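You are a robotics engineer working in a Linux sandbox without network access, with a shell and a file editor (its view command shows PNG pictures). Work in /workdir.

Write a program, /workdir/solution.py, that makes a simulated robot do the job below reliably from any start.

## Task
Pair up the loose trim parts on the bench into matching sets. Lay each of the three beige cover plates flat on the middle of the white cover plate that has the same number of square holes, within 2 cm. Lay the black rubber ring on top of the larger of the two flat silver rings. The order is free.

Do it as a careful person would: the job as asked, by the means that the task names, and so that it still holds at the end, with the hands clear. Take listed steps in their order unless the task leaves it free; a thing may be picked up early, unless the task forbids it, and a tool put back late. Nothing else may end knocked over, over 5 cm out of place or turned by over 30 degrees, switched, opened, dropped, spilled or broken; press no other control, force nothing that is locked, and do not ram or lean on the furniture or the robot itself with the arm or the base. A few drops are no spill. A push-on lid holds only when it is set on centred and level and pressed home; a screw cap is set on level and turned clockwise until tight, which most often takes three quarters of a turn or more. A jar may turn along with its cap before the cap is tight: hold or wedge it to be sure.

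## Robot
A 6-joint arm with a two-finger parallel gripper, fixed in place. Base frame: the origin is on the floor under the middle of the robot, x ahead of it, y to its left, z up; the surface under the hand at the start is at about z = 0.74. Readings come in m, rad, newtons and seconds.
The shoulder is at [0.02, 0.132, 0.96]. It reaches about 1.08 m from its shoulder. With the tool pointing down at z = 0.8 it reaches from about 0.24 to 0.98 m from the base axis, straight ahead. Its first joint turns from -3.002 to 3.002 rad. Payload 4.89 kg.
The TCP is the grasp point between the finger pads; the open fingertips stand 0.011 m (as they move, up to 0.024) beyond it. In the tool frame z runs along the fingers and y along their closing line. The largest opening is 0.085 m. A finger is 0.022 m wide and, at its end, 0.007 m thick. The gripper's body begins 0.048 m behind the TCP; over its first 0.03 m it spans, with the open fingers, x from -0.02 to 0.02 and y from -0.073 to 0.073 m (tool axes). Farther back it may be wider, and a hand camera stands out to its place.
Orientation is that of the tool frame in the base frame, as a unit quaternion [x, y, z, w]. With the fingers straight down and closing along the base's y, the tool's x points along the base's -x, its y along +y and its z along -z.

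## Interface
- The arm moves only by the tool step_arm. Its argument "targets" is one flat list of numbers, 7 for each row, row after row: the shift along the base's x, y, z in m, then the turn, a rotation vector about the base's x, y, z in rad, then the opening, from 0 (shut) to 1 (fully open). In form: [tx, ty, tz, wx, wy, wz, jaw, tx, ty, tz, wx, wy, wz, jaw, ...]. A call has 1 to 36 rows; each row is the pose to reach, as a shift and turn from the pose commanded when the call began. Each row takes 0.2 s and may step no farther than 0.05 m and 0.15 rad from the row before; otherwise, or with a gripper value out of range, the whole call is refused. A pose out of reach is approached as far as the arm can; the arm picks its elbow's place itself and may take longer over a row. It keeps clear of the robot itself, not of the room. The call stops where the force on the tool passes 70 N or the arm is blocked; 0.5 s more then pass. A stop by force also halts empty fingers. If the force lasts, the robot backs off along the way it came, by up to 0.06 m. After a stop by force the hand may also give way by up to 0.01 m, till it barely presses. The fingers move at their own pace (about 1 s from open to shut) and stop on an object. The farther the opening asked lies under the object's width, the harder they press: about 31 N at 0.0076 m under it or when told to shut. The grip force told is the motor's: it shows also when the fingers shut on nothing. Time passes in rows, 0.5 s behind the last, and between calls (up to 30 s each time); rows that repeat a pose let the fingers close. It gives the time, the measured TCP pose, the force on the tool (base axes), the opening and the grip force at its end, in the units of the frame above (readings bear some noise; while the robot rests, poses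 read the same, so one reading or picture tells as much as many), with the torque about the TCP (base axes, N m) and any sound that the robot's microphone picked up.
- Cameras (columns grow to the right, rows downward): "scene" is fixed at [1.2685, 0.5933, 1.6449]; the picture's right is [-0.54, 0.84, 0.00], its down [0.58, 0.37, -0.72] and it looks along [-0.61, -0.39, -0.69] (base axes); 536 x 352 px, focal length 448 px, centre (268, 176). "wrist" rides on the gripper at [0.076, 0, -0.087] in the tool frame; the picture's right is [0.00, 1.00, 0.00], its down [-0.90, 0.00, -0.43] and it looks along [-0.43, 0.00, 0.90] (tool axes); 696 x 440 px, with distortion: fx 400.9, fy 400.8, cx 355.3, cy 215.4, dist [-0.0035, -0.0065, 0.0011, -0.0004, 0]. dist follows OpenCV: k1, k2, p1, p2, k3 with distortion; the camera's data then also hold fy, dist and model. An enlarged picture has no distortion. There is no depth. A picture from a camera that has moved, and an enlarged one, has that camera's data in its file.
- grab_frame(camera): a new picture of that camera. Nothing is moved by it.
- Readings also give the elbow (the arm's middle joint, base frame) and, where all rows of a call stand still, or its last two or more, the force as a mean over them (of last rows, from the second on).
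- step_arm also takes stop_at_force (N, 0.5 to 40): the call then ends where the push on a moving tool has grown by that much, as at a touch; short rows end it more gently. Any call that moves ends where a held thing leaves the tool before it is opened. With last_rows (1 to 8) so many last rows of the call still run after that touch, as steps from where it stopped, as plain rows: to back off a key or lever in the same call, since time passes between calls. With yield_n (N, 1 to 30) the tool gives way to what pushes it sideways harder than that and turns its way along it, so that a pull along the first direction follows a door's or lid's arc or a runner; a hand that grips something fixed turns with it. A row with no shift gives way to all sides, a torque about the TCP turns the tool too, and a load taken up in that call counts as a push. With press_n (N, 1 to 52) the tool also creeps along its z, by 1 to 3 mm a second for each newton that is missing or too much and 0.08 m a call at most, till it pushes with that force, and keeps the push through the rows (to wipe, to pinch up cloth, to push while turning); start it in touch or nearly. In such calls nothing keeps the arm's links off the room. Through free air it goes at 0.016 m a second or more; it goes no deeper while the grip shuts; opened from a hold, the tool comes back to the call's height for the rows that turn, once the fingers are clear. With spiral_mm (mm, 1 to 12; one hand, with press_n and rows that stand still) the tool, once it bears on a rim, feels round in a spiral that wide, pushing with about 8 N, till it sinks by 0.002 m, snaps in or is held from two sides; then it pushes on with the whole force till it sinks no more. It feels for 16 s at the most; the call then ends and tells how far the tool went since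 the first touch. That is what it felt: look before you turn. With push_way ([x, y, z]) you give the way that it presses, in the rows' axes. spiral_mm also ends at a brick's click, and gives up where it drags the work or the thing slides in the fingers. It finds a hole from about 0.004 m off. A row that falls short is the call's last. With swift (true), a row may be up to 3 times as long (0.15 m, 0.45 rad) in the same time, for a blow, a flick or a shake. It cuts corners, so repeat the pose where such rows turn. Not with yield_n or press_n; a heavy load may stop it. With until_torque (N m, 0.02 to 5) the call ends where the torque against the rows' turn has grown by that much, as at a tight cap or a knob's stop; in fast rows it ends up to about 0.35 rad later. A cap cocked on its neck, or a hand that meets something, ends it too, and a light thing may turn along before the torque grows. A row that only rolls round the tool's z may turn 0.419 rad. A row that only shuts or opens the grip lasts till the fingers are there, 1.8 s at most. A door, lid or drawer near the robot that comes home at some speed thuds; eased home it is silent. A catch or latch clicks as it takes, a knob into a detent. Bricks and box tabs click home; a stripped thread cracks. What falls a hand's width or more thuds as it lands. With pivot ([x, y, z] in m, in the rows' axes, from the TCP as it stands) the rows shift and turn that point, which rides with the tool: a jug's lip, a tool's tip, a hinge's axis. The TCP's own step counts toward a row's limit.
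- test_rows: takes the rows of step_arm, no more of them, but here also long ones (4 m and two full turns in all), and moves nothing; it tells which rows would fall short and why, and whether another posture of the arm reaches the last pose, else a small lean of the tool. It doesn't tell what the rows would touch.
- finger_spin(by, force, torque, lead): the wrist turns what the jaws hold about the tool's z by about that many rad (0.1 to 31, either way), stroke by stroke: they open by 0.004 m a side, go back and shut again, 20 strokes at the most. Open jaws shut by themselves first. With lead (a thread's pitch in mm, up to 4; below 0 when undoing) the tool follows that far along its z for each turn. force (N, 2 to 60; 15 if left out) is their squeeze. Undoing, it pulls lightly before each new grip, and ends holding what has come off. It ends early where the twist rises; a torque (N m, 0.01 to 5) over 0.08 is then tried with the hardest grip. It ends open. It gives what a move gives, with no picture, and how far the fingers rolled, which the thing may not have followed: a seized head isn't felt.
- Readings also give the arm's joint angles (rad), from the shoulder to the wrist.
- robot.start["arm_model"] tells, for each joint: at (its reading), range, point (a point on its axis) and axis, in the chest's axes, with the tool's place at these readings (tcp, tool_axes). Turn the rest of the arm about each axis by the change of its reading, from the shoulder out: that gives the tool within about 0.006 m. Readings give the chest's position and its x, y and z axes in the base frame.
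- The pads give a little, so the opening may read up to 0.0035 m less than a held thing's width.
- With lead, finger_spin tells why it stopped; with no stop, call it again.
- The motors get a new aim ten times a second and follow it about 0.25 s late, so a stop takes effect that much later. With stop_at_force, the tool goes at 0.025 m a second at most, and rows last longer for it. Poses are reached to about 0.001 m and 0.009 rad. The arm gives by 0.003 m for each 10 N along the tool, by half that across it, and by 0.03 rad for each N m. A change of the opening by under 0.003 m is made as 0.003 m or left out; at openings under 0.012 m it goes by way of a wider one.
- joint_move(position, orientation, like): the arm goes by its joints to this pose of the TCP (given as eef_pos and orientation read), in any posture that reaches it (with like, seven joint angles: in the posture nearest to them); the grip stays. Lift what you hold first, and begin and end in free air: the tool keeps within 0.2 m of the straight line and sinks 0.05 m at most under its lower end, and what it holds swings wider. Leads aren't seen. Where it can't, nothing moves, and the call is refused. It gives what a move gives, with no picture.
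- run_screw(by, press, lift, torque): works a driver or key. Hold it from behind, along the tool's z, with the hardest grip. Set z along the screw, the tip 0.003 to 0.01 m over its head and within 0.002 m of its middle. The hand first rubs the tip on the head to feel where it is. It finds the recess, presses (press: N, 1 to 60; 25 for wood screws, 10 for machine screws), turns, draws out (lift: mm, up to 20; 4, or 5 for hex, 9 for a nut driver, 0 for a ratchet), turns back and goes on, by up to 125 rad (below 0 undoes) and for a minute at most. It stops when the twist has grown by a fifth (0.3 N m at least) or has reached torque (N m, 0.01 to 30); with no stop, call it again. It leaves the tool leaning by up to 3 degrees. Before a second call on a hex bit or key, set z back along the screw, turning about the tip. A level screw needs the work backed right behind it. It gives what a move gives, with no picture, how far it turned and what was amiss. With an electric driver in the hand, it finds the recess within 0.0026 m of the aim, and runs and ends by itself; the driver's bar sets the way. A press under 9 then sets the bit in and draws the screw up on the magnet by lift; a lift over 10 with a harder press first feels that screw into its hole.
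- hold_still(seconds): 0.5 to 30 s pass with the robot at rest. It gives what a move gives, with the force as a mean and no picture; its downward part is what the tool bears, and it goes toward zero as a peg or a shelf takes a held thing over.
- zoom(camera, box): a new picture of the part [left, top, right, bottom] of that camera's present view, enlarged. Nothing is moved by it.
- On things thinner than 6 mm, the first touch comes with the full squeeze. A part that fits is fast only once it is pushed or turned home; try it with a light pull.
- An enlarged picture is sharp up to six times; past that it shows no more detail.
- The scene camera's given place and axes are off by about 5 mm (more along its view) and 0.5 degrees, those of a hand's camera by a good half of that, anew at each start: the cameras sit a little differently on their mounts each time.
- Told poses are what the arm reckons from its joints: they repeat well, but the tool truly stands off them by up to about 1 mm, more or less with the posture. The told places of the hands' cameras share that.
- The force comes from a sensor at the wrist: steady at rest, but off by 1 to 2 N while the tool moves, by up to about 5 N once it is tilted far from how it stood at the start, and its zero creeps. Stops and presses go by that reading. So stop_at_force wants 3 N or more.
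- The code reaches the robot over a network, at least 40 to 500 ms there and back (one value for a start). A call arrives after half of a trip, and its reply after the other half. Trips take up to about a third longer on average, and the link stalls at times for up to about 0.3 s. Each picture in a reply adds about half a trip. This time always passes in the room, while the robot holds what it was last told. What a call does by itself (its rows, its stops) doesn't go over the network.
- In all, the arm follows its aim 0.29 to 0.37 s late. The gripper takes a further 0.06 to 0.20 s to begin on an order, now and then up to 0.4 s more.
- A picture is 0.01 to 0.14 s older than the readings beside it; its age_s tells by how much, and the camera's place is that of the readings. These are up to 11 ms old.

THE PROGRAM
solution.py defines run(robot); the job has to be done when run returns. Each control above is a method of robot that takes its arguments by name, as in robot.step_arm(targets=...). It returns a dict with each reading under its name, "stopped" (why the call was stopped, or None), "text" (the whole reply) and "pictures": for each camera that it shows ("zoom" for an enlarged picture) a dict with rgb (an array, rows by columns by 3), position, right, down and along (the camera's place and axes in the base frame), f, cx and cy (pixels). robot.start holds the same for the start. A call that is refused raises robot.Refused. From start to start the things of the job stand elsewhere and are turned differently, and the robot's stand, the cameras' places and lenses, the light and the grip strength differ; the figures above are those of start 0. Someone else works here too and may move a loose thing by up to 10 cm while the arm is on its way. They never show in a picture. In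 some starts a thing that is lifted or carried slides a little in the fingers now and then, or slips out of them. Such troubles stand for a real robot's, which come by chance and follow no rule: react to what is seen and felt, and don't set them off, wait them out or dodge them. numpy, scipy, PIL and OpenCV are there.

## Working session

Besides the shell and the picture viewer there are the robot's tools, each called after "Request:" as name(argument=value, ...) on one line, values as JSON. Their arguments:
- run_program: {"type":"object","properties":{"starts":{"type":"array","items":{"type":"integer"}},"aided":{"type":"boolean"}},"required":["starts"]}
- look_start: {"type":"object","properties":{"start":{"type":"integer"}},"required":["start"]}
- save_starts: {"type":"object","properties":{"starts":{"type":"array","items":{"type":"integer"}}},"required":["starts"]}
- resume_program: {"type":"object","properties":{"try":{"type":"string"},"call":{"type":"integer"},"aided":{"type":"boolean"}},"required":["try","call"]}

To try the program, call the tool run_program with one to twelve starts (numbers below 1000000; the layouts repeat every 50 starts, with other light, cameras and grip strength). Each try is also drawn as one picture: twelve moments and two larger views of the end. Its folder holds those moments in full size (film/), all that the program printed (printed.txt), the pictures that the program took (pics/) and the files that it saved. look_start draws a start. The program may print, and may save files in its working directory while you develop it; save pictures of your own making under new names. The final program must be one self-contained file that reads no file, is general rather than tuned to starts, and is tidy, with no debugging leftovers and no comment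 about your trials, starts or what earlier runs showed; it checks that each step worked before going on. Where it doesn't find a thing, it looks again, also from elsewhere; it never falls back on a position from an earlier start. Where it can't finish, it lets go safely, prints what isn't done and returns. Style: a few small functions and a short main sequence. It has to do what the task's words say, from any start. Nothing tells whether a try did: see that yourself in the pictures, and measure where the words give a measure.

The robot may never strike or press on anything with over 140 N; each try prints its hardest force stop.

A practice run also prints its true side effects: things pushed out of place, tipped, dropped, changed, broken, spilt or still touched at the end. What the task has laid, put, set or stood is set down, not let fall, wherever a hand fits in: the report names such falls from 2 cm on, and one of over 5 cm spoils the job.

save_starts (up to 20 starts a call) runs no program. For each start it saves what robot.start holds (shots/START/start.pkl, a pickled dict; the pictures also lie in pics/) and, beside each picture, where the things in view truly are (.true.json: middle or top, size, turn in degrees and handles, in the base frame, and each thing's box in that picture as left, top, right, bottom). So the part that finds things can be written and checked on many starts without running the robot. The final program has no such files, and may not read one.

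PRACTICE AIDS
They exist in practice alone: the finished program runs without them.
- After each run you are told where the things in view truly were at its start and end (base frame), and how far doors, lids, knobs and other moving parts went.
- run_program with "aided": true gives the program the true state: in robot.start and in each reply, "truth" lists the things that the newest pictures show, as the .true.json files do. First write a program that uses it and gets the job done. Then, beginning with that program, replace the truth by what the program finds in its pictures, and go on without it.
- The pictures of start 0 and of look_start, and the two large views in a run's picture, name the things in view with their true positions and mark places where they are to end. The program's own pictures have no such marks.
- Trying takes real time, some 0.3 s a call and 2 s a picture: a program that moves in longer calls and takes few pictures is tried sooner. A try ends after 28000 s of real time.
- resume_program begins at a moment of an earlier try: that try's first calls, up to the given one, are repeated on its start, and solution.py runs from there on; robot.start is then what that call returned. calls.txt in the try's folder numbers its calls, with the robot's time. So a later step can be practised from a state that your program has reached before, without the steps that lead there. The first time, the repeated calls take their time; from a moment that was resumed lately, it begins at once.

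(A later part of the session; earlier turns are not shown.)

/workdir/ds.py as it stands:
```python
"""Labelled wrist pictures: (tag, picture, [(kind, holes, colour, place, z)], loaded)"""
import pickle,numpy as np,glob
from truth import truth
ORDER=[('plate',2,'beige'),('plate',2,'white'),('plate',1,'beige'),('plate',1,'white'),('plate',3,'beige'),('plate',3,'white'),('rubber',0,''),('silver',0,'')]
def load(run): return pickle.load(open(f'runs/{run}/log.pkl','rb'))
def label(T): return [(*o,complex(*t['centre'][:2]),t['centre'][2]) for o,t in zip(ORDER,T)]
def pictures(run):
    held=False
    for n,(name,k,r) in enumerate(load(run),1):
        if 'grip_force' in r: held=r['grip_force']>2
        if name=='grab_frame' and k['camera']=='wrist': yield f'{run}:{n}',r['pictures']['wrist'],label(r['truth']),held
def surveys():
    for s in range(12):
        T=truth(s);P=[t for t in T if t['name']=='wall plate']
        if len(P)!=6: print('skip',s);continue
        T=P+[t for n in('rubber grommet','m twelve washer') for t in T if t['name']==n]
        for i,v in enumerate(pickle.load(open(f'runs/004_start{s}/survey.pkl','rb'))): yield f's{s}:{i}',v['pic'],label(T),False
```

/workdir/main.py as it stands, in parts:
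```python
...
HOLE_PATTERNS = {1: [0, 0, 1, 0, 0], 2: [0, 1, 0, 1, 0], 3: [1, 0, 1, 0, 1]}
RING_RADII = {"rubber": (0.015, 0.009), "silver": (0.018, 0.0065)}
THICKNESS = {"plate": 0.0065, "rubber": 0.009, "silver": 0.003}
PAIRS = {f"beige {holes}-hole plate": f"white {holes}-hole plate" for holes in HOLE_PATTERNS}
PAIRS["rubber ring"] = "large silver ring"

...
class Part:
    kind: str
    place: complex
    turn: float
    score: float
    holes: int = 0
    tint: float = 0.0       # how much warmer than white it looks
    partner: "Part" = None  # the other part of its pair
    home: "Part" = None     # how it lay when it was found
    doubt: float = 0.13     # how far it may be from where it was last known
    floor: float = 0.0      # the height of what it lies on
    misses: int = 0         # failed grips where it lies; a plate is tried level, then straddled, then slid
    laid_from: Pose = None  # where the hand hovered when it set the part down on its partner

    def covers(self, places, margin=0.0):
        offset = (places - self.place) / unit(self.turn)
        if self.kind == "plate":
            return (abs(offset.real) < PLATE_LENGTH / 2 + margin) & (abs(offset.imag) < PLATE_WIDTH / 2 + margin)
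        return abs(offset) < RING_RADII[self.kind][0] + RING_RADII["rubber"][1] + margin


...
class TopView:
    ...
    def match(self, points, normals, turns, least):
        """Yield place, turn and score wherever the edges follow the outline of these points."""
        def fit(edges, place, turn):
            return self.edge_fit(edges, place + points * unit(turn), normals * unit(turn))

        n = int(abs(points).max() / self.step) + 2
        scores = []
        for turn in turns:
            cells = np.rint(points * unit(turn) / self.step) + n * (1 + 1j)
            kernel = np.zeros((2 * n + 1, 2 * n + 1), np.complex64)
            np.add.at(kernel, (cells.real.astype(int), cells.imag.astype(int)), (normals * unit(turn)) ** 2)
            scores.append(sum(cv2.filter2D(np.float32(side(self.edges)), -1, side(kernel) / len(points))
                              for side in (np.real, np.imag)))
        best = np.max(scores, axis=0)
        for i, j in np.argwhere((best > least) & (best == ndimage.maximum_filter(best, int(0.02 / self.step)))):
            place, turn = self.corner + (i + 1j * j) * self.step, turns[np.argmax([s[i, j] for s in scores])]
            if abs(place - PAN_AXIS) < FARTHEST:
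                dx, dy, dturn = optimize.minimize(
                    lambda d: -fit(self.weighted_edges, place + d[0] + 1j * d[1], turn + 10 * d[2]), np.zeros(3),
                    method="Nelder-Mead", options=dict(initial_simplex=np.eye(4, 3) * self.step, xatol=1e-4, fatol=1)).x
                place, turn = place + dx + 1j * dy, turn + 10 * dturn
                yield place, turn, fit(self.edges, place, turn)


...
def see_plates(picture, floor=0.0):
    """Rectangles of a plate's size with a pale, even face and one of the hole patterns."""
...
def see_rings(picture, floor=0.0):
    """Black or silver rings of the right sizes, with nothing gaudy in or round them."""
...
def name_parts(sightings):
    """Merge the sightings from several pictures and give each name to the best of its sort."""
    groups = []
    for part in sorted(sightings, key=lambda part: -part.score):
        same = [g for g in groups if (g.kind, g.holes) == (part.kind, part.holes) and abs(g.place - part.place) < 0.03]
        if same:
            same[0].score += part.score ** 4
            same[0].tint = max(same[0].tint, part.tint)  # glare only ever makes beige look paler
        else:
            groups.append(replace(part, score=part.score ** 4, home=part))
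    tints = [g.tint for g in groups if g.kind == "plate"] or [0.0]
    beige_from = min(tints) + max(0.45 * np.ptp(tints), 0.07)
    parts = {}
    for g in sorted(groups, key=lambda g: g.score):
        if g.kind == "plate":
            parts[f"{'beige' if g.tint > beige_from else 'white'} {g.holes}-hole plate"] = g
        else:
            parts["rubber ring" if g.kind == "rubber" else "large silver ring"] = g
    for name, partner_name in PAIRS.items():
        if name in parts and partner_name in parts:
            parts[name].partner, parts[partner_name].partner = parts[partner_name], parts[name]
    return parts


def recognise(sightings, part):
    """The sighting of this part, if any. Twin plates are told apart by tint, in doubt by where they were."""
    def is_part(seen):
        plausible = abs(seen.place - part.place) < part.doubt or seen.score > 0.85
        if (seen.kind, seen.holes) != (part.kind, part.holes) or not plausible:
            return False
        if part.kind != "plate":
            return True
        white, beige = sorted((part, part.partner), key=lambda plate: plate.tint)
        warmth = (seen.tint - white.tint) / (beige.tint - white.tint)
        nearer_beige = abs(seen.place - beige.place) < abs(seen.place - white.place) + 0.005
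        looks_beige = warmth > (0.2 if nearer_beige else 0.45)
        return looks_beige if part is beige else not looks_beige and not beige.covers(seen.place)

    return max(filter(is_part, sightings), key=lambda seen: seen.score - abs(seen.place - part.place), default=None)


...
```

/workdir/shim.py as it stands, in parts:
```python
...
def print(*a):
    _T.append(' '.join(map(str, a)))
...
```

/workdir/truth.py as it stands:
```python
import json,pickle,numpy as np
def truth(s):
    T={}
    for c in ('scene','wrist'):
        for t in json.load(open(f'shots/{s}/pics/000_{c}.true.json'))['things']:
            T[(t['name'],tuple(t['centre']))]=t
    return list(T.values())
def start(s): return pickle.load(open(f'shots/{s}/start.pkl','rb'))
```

Request:
run_program(starts=[113,5,122], aided=true)

```text
start 113: the program ran to its end; ended at 436 s after 242 calls; force stops 0; side effects: none; picture: runs/015_start113/film.png
truly, at the start (base frame, m): wall plate middle [0.67, -0.575, 0.743], turned 0.0 degrees; wall plate middle [0.731, 0.026, 0.743], turned -92.0 degrees; wall plate middle [0.674, -0.086, 0.743], turned 10.0 degrees; wall plate middle [0.803, 0.415, 0.743], turned -90.0 degrees; wall plate middle [0.755, 0.192, 0.743], turned -10.0 degrees; wall plate middle [0.808, -0.408, 0.743], turned -115.0 degrees; rubber grommet middle [0.91, -0.055, 0.745], turned -15.0 degrees; m twelve washer middle [0.924, 0.159, 0.741], turned 9.0 degrees; m six washer middle [0.848, -0.02, 0.741], turned -90.0 degrees
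truly, at the end (base frame, m): wall plate middle [0.73, 0.026, 0.75], turned 88.0 degrees; wall plate middle [0.731, 0.025, 0.743], turned -92.0 degrees; wall plate middle [0.803, 0.415, 0.75], turned 90.0 degrees; wall plate middle [0.803, 0.416, 0.743], turned -90.0 degrees; wall plate middle [0.808, -0.409, 0.75], turned -114.0 degrees; wall plate middle [0.809, -0.408, 0.743], turned -115.0 degrees; rubber grommet middle [0.923, 0.16, 0.748], turned -1.0 degrees; m twelve washer middle [0.924, 0.159, 0.741], turned 9.0 degrees
truly, parts that move: insert press power switch turns from -24 (shut) to 24 (open) degrees: -24 at the start, -24 to -24 on the way, -24 at the end; cable tester test button slides from 0 (shut) to 3 (open) mm: -0 at the start, -0 to -0 on the way, -0 at the end; cable tester power switch turns from -24 (shut) to 24 (open) degrees: -24 at the start, -24 to -24 on the way, -24 at the end; white lead second plug latch tab turns from 0 (shut) to 7 (open) degrees: -0 at the start, -0 to -0 on the way, -0 at the end; insert press handle slides from 0 (shut) to 62 (open) mm: -0 at the start, -0 to -0 on the way, -0 at the end

start 5: the program ran to its end; ended at 626 s after 337 calls; force stops 0; side effects: none; picture: runs/015_start5/film.png
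truly, at the start (base frame, m): wall plate middle [0.839, -0.504, 0.743], turned 0.0 degrees; wall plate middle [0.67, 0.007, 0.743], turned -169.0 degrees; wall plate middle [0.743, -0.13, 0.743], turned 10.0 degrees; wall plate middle [0.699, 0.423, 0.743], turned 58.0 degrees; wall plate middle [0.815, 0.06, 0.743], turned -10.0 degrees; wall plate middle [0.696, -0.328, 0.743], turned -55.0 degrees; rubber grommet middle [0.923, 0.029, 0.744], turned -175.0 degrees; m twelve washer middle [0.668, 0.164, 0.741], turned 68.0 degrees
truly, at the end (base frame, m): wall plate middle [0.669, 0.007, 0.75], turned 10.0 degrees; wall plate middle [0.669, 0.007, 0.743], turned -169.0 degrees; wall plate middle [0.698, 0.424, 0.75], turned 58.0 degrees; wall plate middle [0.699, 0.423, 0.743], turned 59.0 degrees; wall plate middle [0.696, -0.328, 0.75], turned -55.0 degrees; wall plate middle [0.696, -0.328, 0.743], turned -55.0 degrees; rubber grommet middle [0.665, 0.164, 0.748], turned -48.0 degrees; m twelve washer middle [0.668, 0.164, 0.741], turned 68.0 degrees
truly, parts that move: insert press handle slides from 0 (shut) to 62 (open) mm: -0 at the start, -0 to -0 on the way, -0 at the end; cable tester test button slides from 0 (shut) to 3 (open) mm: -0 at the start, -0 to -0 on the way, -0 at the end; insert press power switch turns from -24 (shut) to 24 (open) degrees: -24 at the start, -24 to -24 on the way, -24 at the end

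start 122: the program ran to its end; ended at 476 s after 241 calls; force stops 0; side effects: none; picture: runs/015_start122/film.png
truly, at the start (base frame, m): wall plate middle [0.593, -0.447, 0.743], turned 0.0 degrees; wall plate middle [0.622, 0.301, 0.743], turned -64.0 degrees; wall plate middle [0.597, -0.069, 0.743], turned 10.0 degrees; wall plate middle [0.689, 0.462, 0.743], turned 66.0 degrees; wall plate middle [0.758, 0.331, 0.743], turned -10.0 degrees; wall plate middle [0.71, -0.286, 0.743], turned 12.0 degrees; rubber grommet middle [0.897, -0.035, 0.745], turned 50.0 degrees; m twelve washer middle [0.607, 0.196, 0.741], turned -23.0 degrees
truly, at the end (base frame, m): wall plate middle [0.62, 0.301, 0.75], turned 116.0 degrees; wall plate middle [0.622, 0.302, 0.743], turned -64.0 degrees; wall plate middle [0.687, 0.462, 0.75], turned 65.0 degrees; wall plate middle [0.689, 0.462, 0.743], turned 66.0 degrees; wall plate middle [0.71, -0.285, 0.75], turned -168.0 degrees; wall plate middle [0.709, -0.286, 0.743], turned 12.0 degrees; rubber grommet middle [0.606, 0.194, 0.748], turned 72.0 degrees; m twelve washer middle [0.607, 0.196, 0.741], turned -23.0 degrees
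truly, parts that move: cable tester test button slides from 0 (shut) to 3 (open) mm: -0 at the start, -0 to -0 on the way, -0 at the end; cable tester power switch turns from -24 (shut) to 24 (open) degrees: -24 at the start, -24 to -24 on the way, -24 at the end; white lead second plug latch tab turns from 0 (shut) to 7 (open) degrees: -0 at the start, -0 to -0 on the way, -0 at the end; insert press handle slides from 0 (shut) to 62 (open) mm: -0 at the start, -0 to -0 on the way, -0 at the end; insert press power switch turns from -24 (shut) to 24 (open) degrees: -24 at the start, -24 to -24 on the way, -24 at the end
```

```bash
cd /workdir; python rep.py 015 | cut -c1-200 | sed 's/np.float64//g' | grep -v 'moved 3[45]'
```

```text
== 015_start5 calls 337 t=626 ['6 [ 1.2 -2.1  2. ] [-0.32  0.2  -0.36] 0.27'] parts 8
     1 x fool plate 1 (-0-0.045j)
     2 x sticks out 1
     1 x not paired plate 1
     1 x The beige 1-hole plate: the fingers did not get round it.
     2 x straddle 7 True
     3 x The beige 2-hole plate: the fingers did not get round it.
     1 x straddle 6 True
     1 x slide 2 -150
     1 x fool plate 2 (-0-0.04j)
     2 x sticks out 2
     1 x not paired plate 2
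     1 x fool plate 3 -0.067j
     4 x The beige 3-hole plate: it slipped out of the fingers.
     4 x sticks out 3
     2 x put aside plate 3
     1 x fool rubber 0 (0.01+0j)
     1 x The rubber ring: it slipped out of the fingers.
     end mm [1.4, 0.0, 0.0, 3.0] z [0.75, 0.75, 0.75, 0.748] tilt [0, 0, 0, 180] glance err med 1.05 worst [(3.1, 55), (3.1, 139)] missed [207, 209, 211, 213, 248, 250, 252, 254, 290]
     moved 33 step_arm ('plate', 1, 'beige') (0.743-0.13j) (0.788-0.101j) hand [ 0.61 -0.1   1.13] [ 0.74 -0.13  0.8 ]
     moved 108 step_arm ('plate', 2, 'beige') (0.839-0.504j) (0.844-0.504j) hand [ 0.84 -0.5   0.76] [ 0.84 -0.5   0.76]
== 015_start113 calls 242 t=436 ['6 [-1.3  0.5  3.9] [-0.11  0.1   0.25] 0.29'] parts 8
     2 x The beige 1-hole plate: the fingers did not get round it.
     1 x fool plate 1 (-0-0.067j)
     2 x sticks out 1
     1 x not paired plate 1
     2 x straddle 7 True
     1 x fool plate 2 (0.03+0.05j)
     2 x sticks out 2
     1 x not paired plate 2
     1 x The beige 2-hole plate: the fingers did not get round it.
     1 x straddle 6 True
     1 x fool plate 3 (-0+0.04j)
     2 x sticks out 3
     1 x not paired plate 3
     1 x The beige 3-hole plate: the fingers did not get round it.
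     1 x fool rubber 0 (-0.01+0j)
     end mm [1.0, 1.4, 1.4, 1.4] z [0.75, 0.75, 0.75, 0.748] tilt [0, 0, 0, 0] glance err med 0.8 worst [(3.6, 62), (4.3, 230)] missed [176, 190]
     moved 38 step_arm ('plate', 1, 'beige') (0.674-0.086j) (0.673-0.147j) hand [ 0.67 -0.08  0.81] [ 0.67 -0.08  0.76]
== 015_start122 calls 241 t=476 ['6 [ 0.3 -1.4  5.3] [-0.08 -0.04  0.13] 0.33'] parts 8
     1 x fool plate 1 -0.067j
     2 x sticks out 1
     1 x not paired plate 1
     1 x The beige 1-hole plate: the fingers did not get round it.
     3 x straddle 6 True
     1 x fool plate 2 -0.067j
     2 x sticks out 2
     1 x not paired plate 2
     1 x The beige 2-hole plate: the fingers did not get round it.
     1 x fool plate 3 (-0.03-0.05j)
     2 x sticks out 3
     1 x not paired plate 3
     1 x The beige 3-hole plate: the fingers did not get round it.
     1 x The beige 3-hole plate: it slipped out of the fingers.
     1 x straddle 7 True
     1 x fool rubber 0 (0.01+0j)
     end mm [2.0, 2.2, 1.4, 2.2] z [0.75, 0.75, 0.75, 0.748] tilt [0, 0, 0, 0] glance err med 1.6 worst [(3.3, 47), (3.4, 53)] missed []
```

```bash
cd /workdir; ls runs | tail -3; cp main.py solution.py; python -m pyflakes solution.py 2>&1 | head; wc -l solution.py; sed -n '/^# -* looking for the parts/,$p' solution.py
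```

```text
015_start113
015_start122
015_start5
python3.13: No module named pyflakes
686 solution.py
# ---------------------------------------------------------------- looking for the parts

def overlook(hand, place, back=0.14, swing=0.0):
    """Move high above the clutter, short of this place, so that the camera looks down on it."""
    if hand.pose.z < OVERLOOK_Z - 0.01 and place != hand.pose.place:
        overlook(hand, hand.pose.place)
    heading, hand.opening = azimuth(place), FULL_OPENING
    radius = np.clip(abs(place - PAN_AXIS) - back, 0.42, 0.78)
    hand.move(Pose(PAN_AXIS + radius * unit(heading + swing), OVERLOOK_Z, heading, 0.0))


def survey(hand):
    """Find all the parts with the hand's camera; the scene camera tells where to begin."""
    overlook(hand, hand.pose.place)
    scene = hand.robot.grab_frame(camera="scene")["pictures"]["scene"]
    places = [plate.place for plate in see_plates(scene)] or [hand.pose.place]
    places.sort(key=azimuth, reverse=bool(azimuth(hand.pose.place) > azimuth(np.mean(places))))
    low, high = sorted(azimuth(places[end]) for end in (0, -1))
    sweep = np.arange(low - 0.45, high + 0.6, 0.3)
    rounds = [places] + [PAN_AXIS + r * unit(a) for r, a in ((0.85, sweep[::-1]), (0.65, sweep), (0.45, sweep[::-1]))]
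    sightings, parts = [], {}
    for places in rounds:
        for place in places:
            overlook(hand, place, back=0.05)
            picture = hand.picture()
            sightings += [*see_plates(picture), *see_rings(picture)]
        parts = name_parts(sightings)
        if len(parts) == 2 * len(PAIRS):
            break
    return parts


def calibrate(hand, parts):
    """Find how the camera truly sits on the hand, by looking at a plate near the robot from several sides."""
    plates = [part for part in parts if part.kind == "plate"]
    for plate in sorted(plates, key=lambda plate: abs(abs(plate.place - PAN_AXIS) - EASY_REACH))[:3]:
        overlook(hand, plate.place)
        pictures = []
        for height, aside, swing in ((0.28, 0, -1.4), (0.09, -0.08, -1.4), (0.09, -0.09, 0), (0.09, 0.09, 0),
                                     (0.09, 0.08, 1.4), (0.28, 0, 1.4)):
            heading = azimuth(plate.place) + swing
            pose = Pose(plate.place + 1j * aside * unit(heading), BENCH_Z + height, heading, 0.0)
            if in_reach(pose):
                hand.move(pose)
                pictures.append(hand.picture())
        mount, misfit = fit_mount(pictures, plate)
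        if misfit < 0.002:
            hand.mount = mount
            return


def glance(hand, part):
    """Take a picture and bring the places of the part and its partner up to date; returns it if it shows the part."""
    picture = remounted(hand.picture(), hand.mount)
    sightings = list((see_plates if part.kind == "plate" else see_rings)(picture, part.floor))
    found = {known: recognise(sightings, known) for known in (part, part.partner) if known is not hand.held}
    for known, seen in found.items():
        if seen:
            known.misses *= abs(seen.place - known.place) < MOVED
            known.place, known.turn = seen.place, seen.turn
    return picture if found[part] else None


def views(hand, part):
    """Look for a part from above, from one side after the other, and yield the pictures that show it."""
    for back, swing in ((0.14, 0.0), (0.1, 0.2), (0.1, -0.2), (0.25, 0.0)):
        overlook(hand, part.place, back, swing)
        picture = glance(hand, part)
        if picture:
            yield picture


def find(hand, part):
    for picture in views(hand, part):
        return picture
    raise Trouble("not to be seen")


def lies_askew(hand, part, parts):
    """Whether a white plate shows from under the part. Glare looks alike, but from one side only."""
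    return all(white_sticks_out(picture, part, parts) for picture in islice(views(hand, part), 2))


# ---------------------------------------------------------------- handling the parts

def hover(part, grip, heading):
    """The pose from which the hand sinks to take a part from this place, or to lay one there."""
    z = BENCH_Z + tip_depth(PLATE_WIDTH if part.kind == "plate" else 0.0, grip.lean) + TIP_CLEARANCE + LIFT
    return Pose(part.place + grip.ahead * unit(heading), z, heading, grip.lean)


def approach(part, grip, skew_allowed):
    """Cost and hover pose of the best heading. The camera should stay on the robot's side of the hand."""
    outward = azimuth(part.place) - 0.15
    if part.kind != "plate":
        outward += (0.0, -0.7, 0.7)[part.misses % 3]
    options = [(np.inf, None)]
    for step in np.radians(np.arange(0, 360, 15 if skew_allowed or part.kind != "plate" else 180)):
        heading = (part.turn if part.kind == "plate" else outward) + step
        pose = hover(part, grip, heading)
        if in_reach(pose) and in_reach(pose._replace(z=pose.z - LIFT)):
            skew = abs(np.sin(step)) if part.kind == "plate" else 0.0
            options.append((0.1 * abs(wrap(heading - outward)) ** 2 + (2 + 3 * skew) * (skew > 0.01), pose))
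    return min(options, key=lambda option: option[0])


def choose_grip(part, goal):
    """The plainest grip that reaches both places, if any; a plate may be held nearer to one end."""
    handling = HANDLING[part.kind]
    options = []
    for lean in np.radians(np.arange(-35, 41, 5)):
        pads = np.interp(handling.width, *FINGERTIP_BY_OPENING) * np.sin(lean) - 0.3 * FINGER_WIDTH * np.sign(lean)
        for shift in np.linspace(-0.03, 0.03, 5) if part.kind == "plate" else [0.0]:
            grip = Grip(lean, shift - pads)
            cost = 6 * abs(lean - handling.lean) + 1000 * shift ** 2
            options.append((cost + approach(part, grip, False)[0] + approach(goal, grip, True)[0], grip))
    cost, grip = min(options, key=lambda option: option[0])
    return grip if cost < np.inf else None


def floor_under(part, parts):
    """The height of whatever lies under the middle of the part."""
    under = [other for other in parts if other is not part and other.kind != "rubber" and other.covers(part.place)]
    return max((other.floor + THICKNESS[other.kind] for other in under), default=0.0)


def hover_over(hand, part, goal):
    """Get right above the part, following it if it has been moved; returns the grip to take."""
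    settled = False
    for _ in range(5):
        grip, place, turn = choose_grip(part, goal), part.place, part.turn
        if not grip:
            raise Trouble("no grip reaches it")
        hand.opening = min(HANDLING[part.kind].opening + 0.003 * part.misses, FULL_OPENING)
        hand.move(approach(part, grip, False)[1])
        if settled:
            return grip
        if not glance(hand, part):
            find(hand, part)
        settled = abs(part.place - place) < MOVED and abs(np.sin(part.turn - turn)) < 0.1
    raise Trouble("it does not stay in its place")


def slide(hand, plate, way):
    """Draw a plate along the bench with the shut fingertips."""
    place = plate.place + 0.02 * way / abs(way)
    poses = [Pose(place, BENCH_Z + 0.07, azimuth(place), lean) for lean in np.radians([0, 20, -20, 35, -35])]
    above = next((pose for pose in poses if in_reach(pose) and in_reach(pose._replace(place=place + way))), None)
    if not above:
        raise Trouble("out of the arm's reach")
    hand.opening = 0.0
    hand.move(above)
    hand.touch_down(BENCH_Z + plate.floor + THICKNESS["plate"] + tip_depth(0.0, above.lean))
    stroke = [hand.pose._replace(place=hand.pose.place + share * way) for share in np.linspace(0, 1, 11)]
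    hand.follow(stroke, press_n=TOUCH_FORCE, push_way=[0, 0, -1])
    hand.rise_to(above.z)


def free(hand, plate, goal, picture):
    """Slide a plate away from what hems it in, or towards the middle of the arm's reach if no grip reaches it."""
    ways = 0.04 * unit(np.radians(np.arange(0, 360, 15)))
    if not choose_grip(plate, goal):
        strain = abs(abs(plate.place + ways - PAN_AXIS) - EASY_REACH)
        ways = ways[np.argsort(strain)[:7]]
    plate.misses += 1
    slide(hand, plate, clearest_way(picture, plate, ways))


def straddle(hand, step):
    """With one finger standing on a low step, roll the hand until the other one stands on the bench."""
    level = hand.pose
    for roll in np.array([step, -step]) / hand.reading["width"]:
        hand.move(level._replace(z=level.z + 0.004 + step / 2, roll=roll))
        if hand.touch_down(level.z - step / 2) < step / 3:
            return True
    return False


def feel_floor(hand, part):
    """Sink beside the part; returns the height at which the fingertips can close on it, if they got round it."""
    on_bench = BENCH_Z + tip_depth(hand.reading["width"], hand.pose.lean)
    step = hand.touch_down(on_bench + part.floor) + part.floor
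    if part.kind == "plate" and part.misses % 3 == 1 and 0.004 < step < 0.016:
        return hand.pose.z - on_bench if straddle(hand, step) else None
    if step < part.floor + 0.6 * THICKNESS[part.kind]:
        return max(step, part.floor) if part.floor else step
    return None


def pick(hand, part):
    """Close the fingers on the part, just above what it lies on, and lift it."""
    handling, above = HANDLING[part.kind], hand.pose
    floor = feel_floor(hand, part)
    if floor is not None:
        hand.rise_to(BENCH_Z + floor + TIP_CLEARANCE + tip_depth(handling.width, above.lean))
        hand.set_opening(handling.squeeze)
    if not hand.feels_part() or hand.reading["width"] > handling.width + 0.003:
        part.misses += 1
        raise Trouble("the fingers did not get round it")
    hand.held, part.doubt = part, 0.4
    hand.move(above)


def carry(hand, end, parts):
    """Go to this pose by way of the clear strip of the bench that the plates were found on."""
    homes = np.array([part.home.place for part in parts if part.kind == "plate"])
    inward = 1j * unit(np.angle(np.sum((homes - homes.mean()) ** 2)) / 2)
    inward *= np.sign((homes.mean() / inward).real)
    for pose in (hand.pose, end):
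        too_deep = ((pose.place - homes.mean()) / inward).real - 0.1
        corner = pose._replace(place=pose.place - too_deep * inward)
        if too_deep > 0.02 and abs(end.place - hand.pose.place) > 0.08 and in_reach(corner):
            hand.move(corner)
    hand.move(end)


def lay(hand, part, grip, goal, parts):
    """Carry the held part to the goal, lower it until it rests there, let go and rise."""
    carry(hand, approach(goal, grip, True)[1], parts)
    if goal is part.partner and glance(hand, goal):
        hand.move(approach(goal, grip, True)[1] or hand.pose)
    above, floor = hand.pose, THICKNESS[goal.kind] * (goal is part.partner)
    higher = hand.touch_down(above.z - LIFT + floor)
    part.place, part.turn, part.floor = above.place - grip.ahead * unit(above.heading), above.heading, floor
    part.laid_from = above if goal is part.partner and higher > -0.004 else None
    hand.release(HANDLING[part.kind].opening)
    hand.move(above)


def transfer(hand, part, parts):
    """Lay the part on its partner; or back where it came from, if it hides a partner that has been moved."""
    part.laid_from = None
    hides_partner = not any(views(hand, part.partner)) and lies_askew(hand, part, parts)
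    goal = part.home if hides_partner else part.partner
    picture = find(hand, part)
    part.floor = floor_under(part, parts)
    if part.kind == "plate" and (part.misses % 3 == 2 or not choose_grip(part, goal)):
        free(hand, part, goal, picture)
    else:
        grip = hover_over(hand, part, goal)
        part.floor = floor_under(part, parts)
        pick(hand, part)
        lay(hand, part, grip, goal, parts)


def is_centred(part):
    return abs(part.place - part.partner.place) < HANDLING[part.kind].tolerance


def is_paired(hand, part, parts):
    """Look from above, and in doubt from near by, whether the part was laid on the middle of its partner."""
    if not part.laid_from or lies_askew(hand, part, parts):
        return False
    if not is_centred(part):
        hand.move(part.laid_from)
        glance(hand, part)
    return is_centred(part)


def recover(hand):
    """Set down whatever is held, open the fingers and get clear of the bench."""
    try:
        if hand.held:
            hand.touch_down(BENCH_Z + tip_depth(hand.reading["width"], hand.pose.lean))
    except Trouble as trouble:
        print("While setting down:", trouble)
    hand.release(min(hand.reading["width"] + 0.008, FULL_OPENING) if hand.feels_part() else hand.opening)
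    hand.follow([hand.pose._replace(z=max(hand.pose.z, min(hand.pose.z + 0.045, BENCH_Z + 0.075)))] * 2)


def pair_up(hand, name, parts):
    """Work on one pair until it is seen to be right; tells whether it is."""
    for _ in range(ATTEMPTS):
        try:
            if is_paired(hand, parts[name], parts.values()):
                return True
            transfer(hand, parts[name], parts.values())
        except Trouble as trouble:
            print(f"The {name}: {trouble}.")
            recover(hand)
    return False


def run(robot):
    hand, done = Hand(robot), []
    try:
        parts = survey(hand)
        calibrate(hand, parts.values())
        names = [name for name in PAIRS if name in parts and parts[name].partner]
        for repeat in range(ROUNDS):  # a further round checks that the work on one pair did not upset another
            done = [name for name in names if pair_up(hand, name, parts)]
            if repeat and done == names:
                break
        overlook(hand, hand.pose.place, back=0.25)
    except (Trouble, robot.Refused) as trouble:
        print("Stopping:", trouble)
        recover(hand)
    for name in PAIRS.keys() - done:
        print(f"Not done: the {name} on the {PAIRS[name]}.")
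```

```bash
cd /workdir; cat > ev7.py <<'E'
import sys,glob
from main import *
from ds import *
from multiprocessing import Pool
def job(run):
    try: L=load(run)
    except Exception: return None
    S=[];n=0
    for name,k,r in L:
        if name=='step_arm' and r['eef_pos'][2]<1.1 and n: break
        if name=='grab_frame' and k['camera']=='wrist':
            p=r['pictures']['wrist'];S+=[*see_plates(p),*see_rings(p)];n+=1;T=label(r['truth'])
    out=f'{run} n{n}'
    for kind in('rubber','silver'):
        t=[t for t in T if t[0]==kind][0][3]
        good=[s.score for s in S if s.kind==kind and abs(s.place-t)<.03]; bad=[(round(float(s.score),2),np.round(s.place,2)) for s in S if s.kind==kind and abs(s.place-t)>=.03]
        out+=f' | {kind} {len(good)}x{max(good,default=0):.2f} bad {sorted([b[0] for b in bad])}'
    bad=[round(float(s.score),2) for s in S if s.kind=='plate' and not any(t[:2]==('plate',s.holes) and abs(t[3]-s.place)<.03 for t in T)]
    P=name_parts(S); tb=[p.tint for k,p in P.items() if 'beige' in k]; tw=[p.tint for k,p in P.items() if 'white' in k]
    return out+f' | plate bad {bad} parts {len(P)} w{min(tw):.2f}-{max(tw):.2f} b{min(tb):.2f}-{max(tb):.2f}'
R=[d[5:] for p in ('009','010','012') for d in sorted(glob.glob(f'runs/{p}_start*'))]+['011_start26']
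with Pool(4) as P:
    for o in P.map(job,R): print(o)
E
time python ev7.py
```

```text
009_start0 n6 | rubber 4x0.80 bad [] | silver 4x0.97 bad [] | plate bad [] parts 8 w0.00-0.01 b0.21-0.28
009_start10 n6 | rubber 4x0.74 bad [] | silver 4x0.96 bad [] | plate bad [] parts 8 w0.01-0.04 b0.29-0.31
009_start17 n6 | rubber 5x0.75 bad [] | silver 4x0.98 bad [] | plate bad [] parts 8 w0.00-0.00 b0.27-0.34
009_start20 n14 | rubber 4x0.84 bad [] | silver 6x0.96 bad [0.78, 0.78] | plate bad [0.49] parts 8 w-0.02--0.01 b0.29-0.30
009_start31 n6 | rubber 4x0.84 bad [] | silver 3x0.97 bad [] | plate bad [] parts 8 w0.14-0.16 b0.44-0.47
009_start5 n6 | rubber 3x0.86 bad [] | silver 3x0.97 bad [] | plate bad [] parts 8 w0.00-0.00 b0.18-0.28
009_start6 n6 | rubber 3x0.77 bad [] | silver 3x0.95 bad [] | plate bad [0.66, 0.42] parts 8 w0.00-0.00 b0.21-0.22
010_start51 n6 | rubber 5x0.74 bad [] | silver 4x0.93 bad [] | plate bad [] parts 8 w0.05-0.06 b0.30-0.32
010_start58 n14 | rubber 4x0.82 bad [] | silver 5x0.98 bad [] | plate bad [0.42, 0.53] parts 7 w0.00-0.23 b0.28-0.30
010_start62 n6 | rubber 4x0.81 bad [] | silver 4x0.98 bad [] | plate bad [] parts 8 w0.02-0.04 b0.30-0.34
010_start66 n6 | rubber 5x0.82 bad [] | silver 4x0.97 bad [] | plate bad [0.51] parts 8 w0.06-0.07 b0.34-0.36
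010_start68 n6 | rubber 4x0.77 bad [] | silver 4x0.96 bad [] | plate bad [0.51] parts 8 w-0.01-0.00 b0.26-0.28
010_start69 n5 | rubber 3x0.84 bad [] | silver 3x0.98 bad [] | plate bad [] parts 8 w0.00-0.05 b0.31-0.36
010_start74 n6 | rubber 4x0.83 bad [] | silver 4x0.97 bad [] | plate bad [] parts 8 w0.00-0.02 b0.21-0.27
010_start76 n6 | rubber 4x0.78 bad [] | silver 4x0.98 bad [] | plate bad [] parts 8 w0.03-0.06 b0.32-0.37
010_start78 n22 | rubber 10x0.79 bad [] | silver 11x0.98 bad [] | plate bad [0.42] parts 8 w0.00-0.00 b0.29-0.31
010_start80 n6 | rubber 4x0.79 bad [] | silver 3x0.97 bad [] | plate bad [] parts 8 w0.01-0.04 b0.33-0.34
010_start83 n6 | rubber 3x0.86 bad [] | silver 5x0.98 bad [] | plate bad [] parts 8 w0.00-0.05 b0.19-0.32
010_start84 n6 | rubber 3x0.80 bad [] | silver 4x0.97 bad [] | plate bad [] parts 8 w0.00-0.02 b0.23-0.33
012_start102 n6 | rubber 4x0.79 bad [] | silver 3x0.97 bad [] | plate bad [] parts 8 w-0.01-0.00 b0.21-0.27
012_start103 n6 | rubber 4x0.85 bad [] | silver 4x0.98 bad [] | plate bad [] parts 8 w0.02-0.03 b0.29-0.30
012_start104 n6 | rubber 3x0.83 bad [] | silver 4x0.98 bad [] | plate bad [] parts 8 w-0.01-0.00 b0.16-0.20
012_start107 n6 | rubber 1x0.77 bad [] | silver 4x0.97 bad [] | plate bad [] parts 8 w0.06-0.09 b0.36-0.38
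012_start109 n6 | rubber 5x0.82 bad [] | silver 6x0.97 bad [] | plate bad [] parts 8 w0.04-0.05 b0.32-0.33
012_start111 n7 | rubber 5x0.81 bad [] | silver 2x0.97 bad [] | plate bad [] parts 8 w0.13-0.16 b0.41-0.45
012_start113 n7 | rubber 3x0.81 bad [] | silver 4x0.97 bad [] | plate bad [] parts 8 w0.02-0.05 b0.31-0.32
012_start114 n6 | rubber 4x0.79 bad [] | silver 4x0.97 bad [] | plate bad [] parts 8 w0.00-0.00 b0.22-0.24
012_start115 n7 | rubber 5x0.78 bad [] | silver 3x0.98 bad [] | plate bad [] parts 8 w-0.03--0.02 b0.23-0.24
012_start121 n7 | rubber 6x0.78 bad [] | silver 5x0.97 bad [] | plate bad [] parts 8 w-0.00-0.00 b0.27-0.27
012_start122 n6 | rubber 2x0.82 bad [] | silver 2x0.98 bad [] | plate bad [0.47] parts 8 w0.01-0.03 b0.29-0.31
012_start123 n7 | rubber 4x0.77 bad [] | silver 4x0.97 bad [] | plate bad [] parts 8 w0.00-0.04 b0.24-0.34
011_start26 n6 | rubber 4x0.77 bad [] | silver 3x0.98 bad [] | plate bad [] parts 8 w0.00-0.00 b0.19-0.27
real	2m36.849s
user	4m50.740s
sys	0m14.457s
```

```bash
cd /workdir; cat > ev8.py <<'E'
import sys
from main import *
from ds import *
for run in sys.argv[1:]:
    L=load(run);S=[];n=0;print(run)
    for i,(name,k,r) in enumerate(L,1):
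        if name=='step_arm' and r['eef_pos'][2]<1.1 and n: break
        if name=='grab_frame' and k['camera']=='scene': print('  scene',[(s.holes,complex(np.round(s.place,2))) for s in see_plates(r['pictures']['scene'])])
        if name=='grab_frame' and k['camera']=='wrist':
            p=r['pictures']['wrist'];s=[*see_plates(p)];S+=s;n+=1;T=label(r['truth'])
            for x in s:
                if not any(t[:2]==('plate',x.holes) and abs(t[3]-x.place)<.03 for t in T): print('  false',i,x.holes,np.round(x.place,2),round(x.score,2),round(x.tint,2))
            if n in(5,6,7): print('  after',n,sorted(k[:7] for k in name_parts(S)))
    for t in T[:6]: print('  ',t[1:3],np.round(t[3],2),[(round(float(x.score),2),round(float(x.tint),2)) for x in S if x.holes==t[1] and abs(x.place-t[3])<.03][:6])
E
python ev8.py 010_start58 009_start20 010_start78
```

```text
010_start58
  scene [(3, (0.6-0.26j)), (1, (0.64+0.35j)), (2, (0.68-0.51j)), (1, (0.76-0.24j)), (2, (0.77+0.07j)), (3, (0.9+0.26j))]
  false 12 1 (0.91-0.35j) 0.42 0.51
  after 5 ['beige 1', 'beige 2', 'white 1', 'white 2', 'white 3']
  after 6 ['beige 1', 'beige 2', 'white 1', 'white 2', 'white 3']
  after 7 ['beige 1', 'beige 2', 'white 1', 'white 2', 'white 3']
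  false 21 1 (0.98+0.5j) 0.53 0.11
   (2, 'beige') (0.67-0.51j) [(0.92, 0.3), (0.74, 0.21), (0.91, 0.18), (0.48, 0.21), (0.93, 0.19), (0.91, 0.19)]
   (2, 'white') (0.76+0.07j) [(0.78, 0.0), (0.51, 0.0), (0.93, 0.0), (0.84, 0.0), (0.59, 0.0), (0.59, 0.0)]
   (1, 'beige') (0.75-0.24j) [(0.91, 0.16), (0.9, 0.28), (0.87, 0.23), (0.65, 0.24), (0.86, 0.2), (0.7, 0.22)]
   (1, 'white') (0.63+0.36j) [(0.93, 0.0), (0.74, 0.0)]
   (3, 'beige') (0.89+0.26j) [(0.88, 0.19), (0.92, 0.14), (0.82, 0.15), (0.86, 0.15), (0.92, 0.18), (0.87, 0.23)]
   (3, 'white') (0.59-0.26j) [(0.92, 0.0)]
009_start20
  scene [(3, (0.2-0.47j)), (1, (0.4-0.28j)), (2, (0.51-0.34j)), (3, (0.51-0.12j)), (1, (0.73+0.05j))]
  after 5 ['beige 1', 'beige 3', 'white 1', 'white 2', 'white 3']
  after 6 ['beige 1', 'beige 3', 'white 1', 'white 2', 'white 3']
  after 7 ['beige 1', 'beige 3', 'white 1', 'white 2', 'white 3']
  false 22 1 (1.05-0.46j) 0.49 0.07
   (2, 'beige') (0.04-0.81j) [(0.5, 0.3), (0.92, 0.3), (0.85, 0.25)]
   (2, 'white') (0.51-0.35j) [(0.76, -0.03), (0.93, -0.02), (0.93, -0.02), (0.92, -0.03)]
   (1, 'beige') (0.4-0.29j) [(0.62, 0.26), (0.94, 0.29), (0.59, 0.29), (0.92, 0.27)]
   (1, 'white') (0.73+0.05j) [(0.74, -0.01), (0.93, -0.03)]
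   (3, 'beige') (0.51-0.12j) [(0.93, 0.28), (0.53, 0.3), (0.93, 0.29)]
   (3, 'white') (0.19-0.48j) [(0.93, -0.01), (0.94, -0.01)]
010_start78
  scene [(2, (0.64-0.38j)), (3, (0.68-0.21j)), (3, (0.68+0.46j)), (1, (0.71+0.09j)), (1, (0.8+0.62j)), (2, (0.81+0.13j))]
  after 5 ['beige 1', 'beige 2', 'beige 3', 'white 1', 'white 2', 'white 3']
  false 14 1 (0.96-0.4j) 0.42 0.6
  after 6 ['beige 1', 'beige 3', 'white 1', 'white 2', 'white 3']
  after 7 ['beige 1', 'beige 3', 'white 1', 'white 2', 'white 3']
   (2, 'beige') (0.64-0.37j) [(0.92, 0.25), (0.92, 0.2), (0.47, 0.23), (0.91, 0.23), (0.88, 0.15), (0.88, 0.15)]
   (2, 'white') (0.82+0.14j) [(0.73, 0.0), (0.93, 0.0), (0.92, 0.0), (0.48, 0.0), (0.84, 0.0), (0.93, 0.0)]
   (1, 'beige') (0.71+0.09j) [(0.93, 0.29), (0.93, 0.19), (0.88, 0.2), (0.46, 0.2), (0.92, 0.25), (0.93, 0.2)]
   (1, 'white') (0.8+0.63j) [(0.61, 0.0), (0.63, 0.0), (0.92, 0.0), (0.68, 0.0), (0.89, 0.0), (0.52, 0.0)]
   (3, 'beige') (0.68+0.46j) [(0.92, 0.13), (0.92, 0.21), (0.62, 0.3), (0.69, 0.19), (0.6, 0.31), (0.93, 0.21)]
   (3, 'white') (0.68-0.21j) [(0.93, 0.0), (0.92, 0.0), (0.92, 0.0), (0.92, 0.0), (0.92, 0.0), (0.92, 0.0)]
```

```bash
cd /workdir; cp main.py main_v5.py; python - <<'E'
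s=open('main.py').read()
def rep(a,b):
    global s
    assert s.count(a)==1,(s.count(a),a)
    s=s.replace(a,b)
rep('''    """Merge the sightings from several pictures and give each name to the best of its sort."""''',
'''    """Merge the sightings from several pictures and pair up the best of each sort; the warmer twin is the beige."""''')
a=s.index("    tints = [g.tint for g in groups"); b=s.index("def recognise(sightings, part):")
s=s[:a]+'''    groups.sort(key=lambda g: -g.score)
    pairs = [sorted([g for g in groups if g.holes == holes][:2], key=lambda g: -g.tint) for holes in HOLE_PATTERNS]
    pairs.append([g for g in groups if g.kind == "rubber"][:1] + [g for g in groups if g.kind == "silver"][:1])
    parts = {}
    for names, pair in zip(PAIRS.items(), pairs):
        if len(pair) == 2 and (pair[0].kind == "rubber" or pair[0].tint > pair[1].tint + 0.07):
            pair[0].partner, pair[1].partner = pair[1], pair[0]
            parts.update(zip(names, pair))
    return parts


'''+s[b:]
rep('''                yield place, turn, fit(self.edges, place, turn)
''','''                if (score := fit(self.edges, place, turn)) > least:
                    yield place, turn, score
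''')
rep('''        if len(parts) == 2 * len(PAIRS):
''','''        if sum(part.home.score > CLEARLY_SEEN[part.kind] for part in parts.values()) == 2 * len(PAIRS):
''')
rep('''THICKNESS = {"plate": 0.0065, "rubber": 0.009, "silver": 0.003}
''','''THICKNESS = {"plate": 0.0065, "rubber": 0.009, "silver": 0.003}
CLEARLY_SEEN = {"plate": 0.75, "rubber": 0.68, "silver": 0.85}  # how well the outline has to fit, out of 1
''')
rep("[name for name in PAIRS if name in parts and parts[name].partner]","[name for name in PAIRS if name in parts]")
rep("    home: \"Part\" = None     # how it lay when it was found","    home: \"Part\" = None     # its best sighting in the survey")
open('main.py','w').write(s)
E
awk 'length>120{print FILENAME": "FNR": "length}' main.py
cat > ev9.py <<'E'
import glob
from main import *
from ds import *
from multiprocessing import Pool
def job(run):
    try: L=load(run)
    except Exception: return run+' nolog'
    S=[];n=0
    for name,k,r in L:
        if name=='step_arm' and r['eef_pos'][2]<1.1 and n: break
        if name=='grab_frame' and k['camera']=='wrist':
            p=r['pictures']['wrist'];S+=[*see_plates(p),*see_rings(p)];n+=1;T=label(r['truth'])
    P=name_parts(S);bad=[]
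    for k,p in P.items():
        t=[t for t in T if t[:2]==(p.kind,p.holes) and t[2] in k][0]
        if abs(t[3]-p.place)>.025: bad.append(k)
    unsure=[(k,round(float(p.home.score),2)) for k,p in P.items() if p.home.score<=CLEARLY_SEEN[p.kind]]
    return f'{run} n{n} parts {len(P)} wrong {bad} unsure {unsure}' if len(P)<8 or bad or unsure else None
R=[d[5:] for p in ('009','010','012') for d in sorted(glob.glob(f'runs/{p}_start*'))]+['011_start26']
with Pool(4) as P: print(len(R),[o for o in P.map(job,R) if o])
E
python ev9.py; cp main.py solution.py
```

```text
32 []
```

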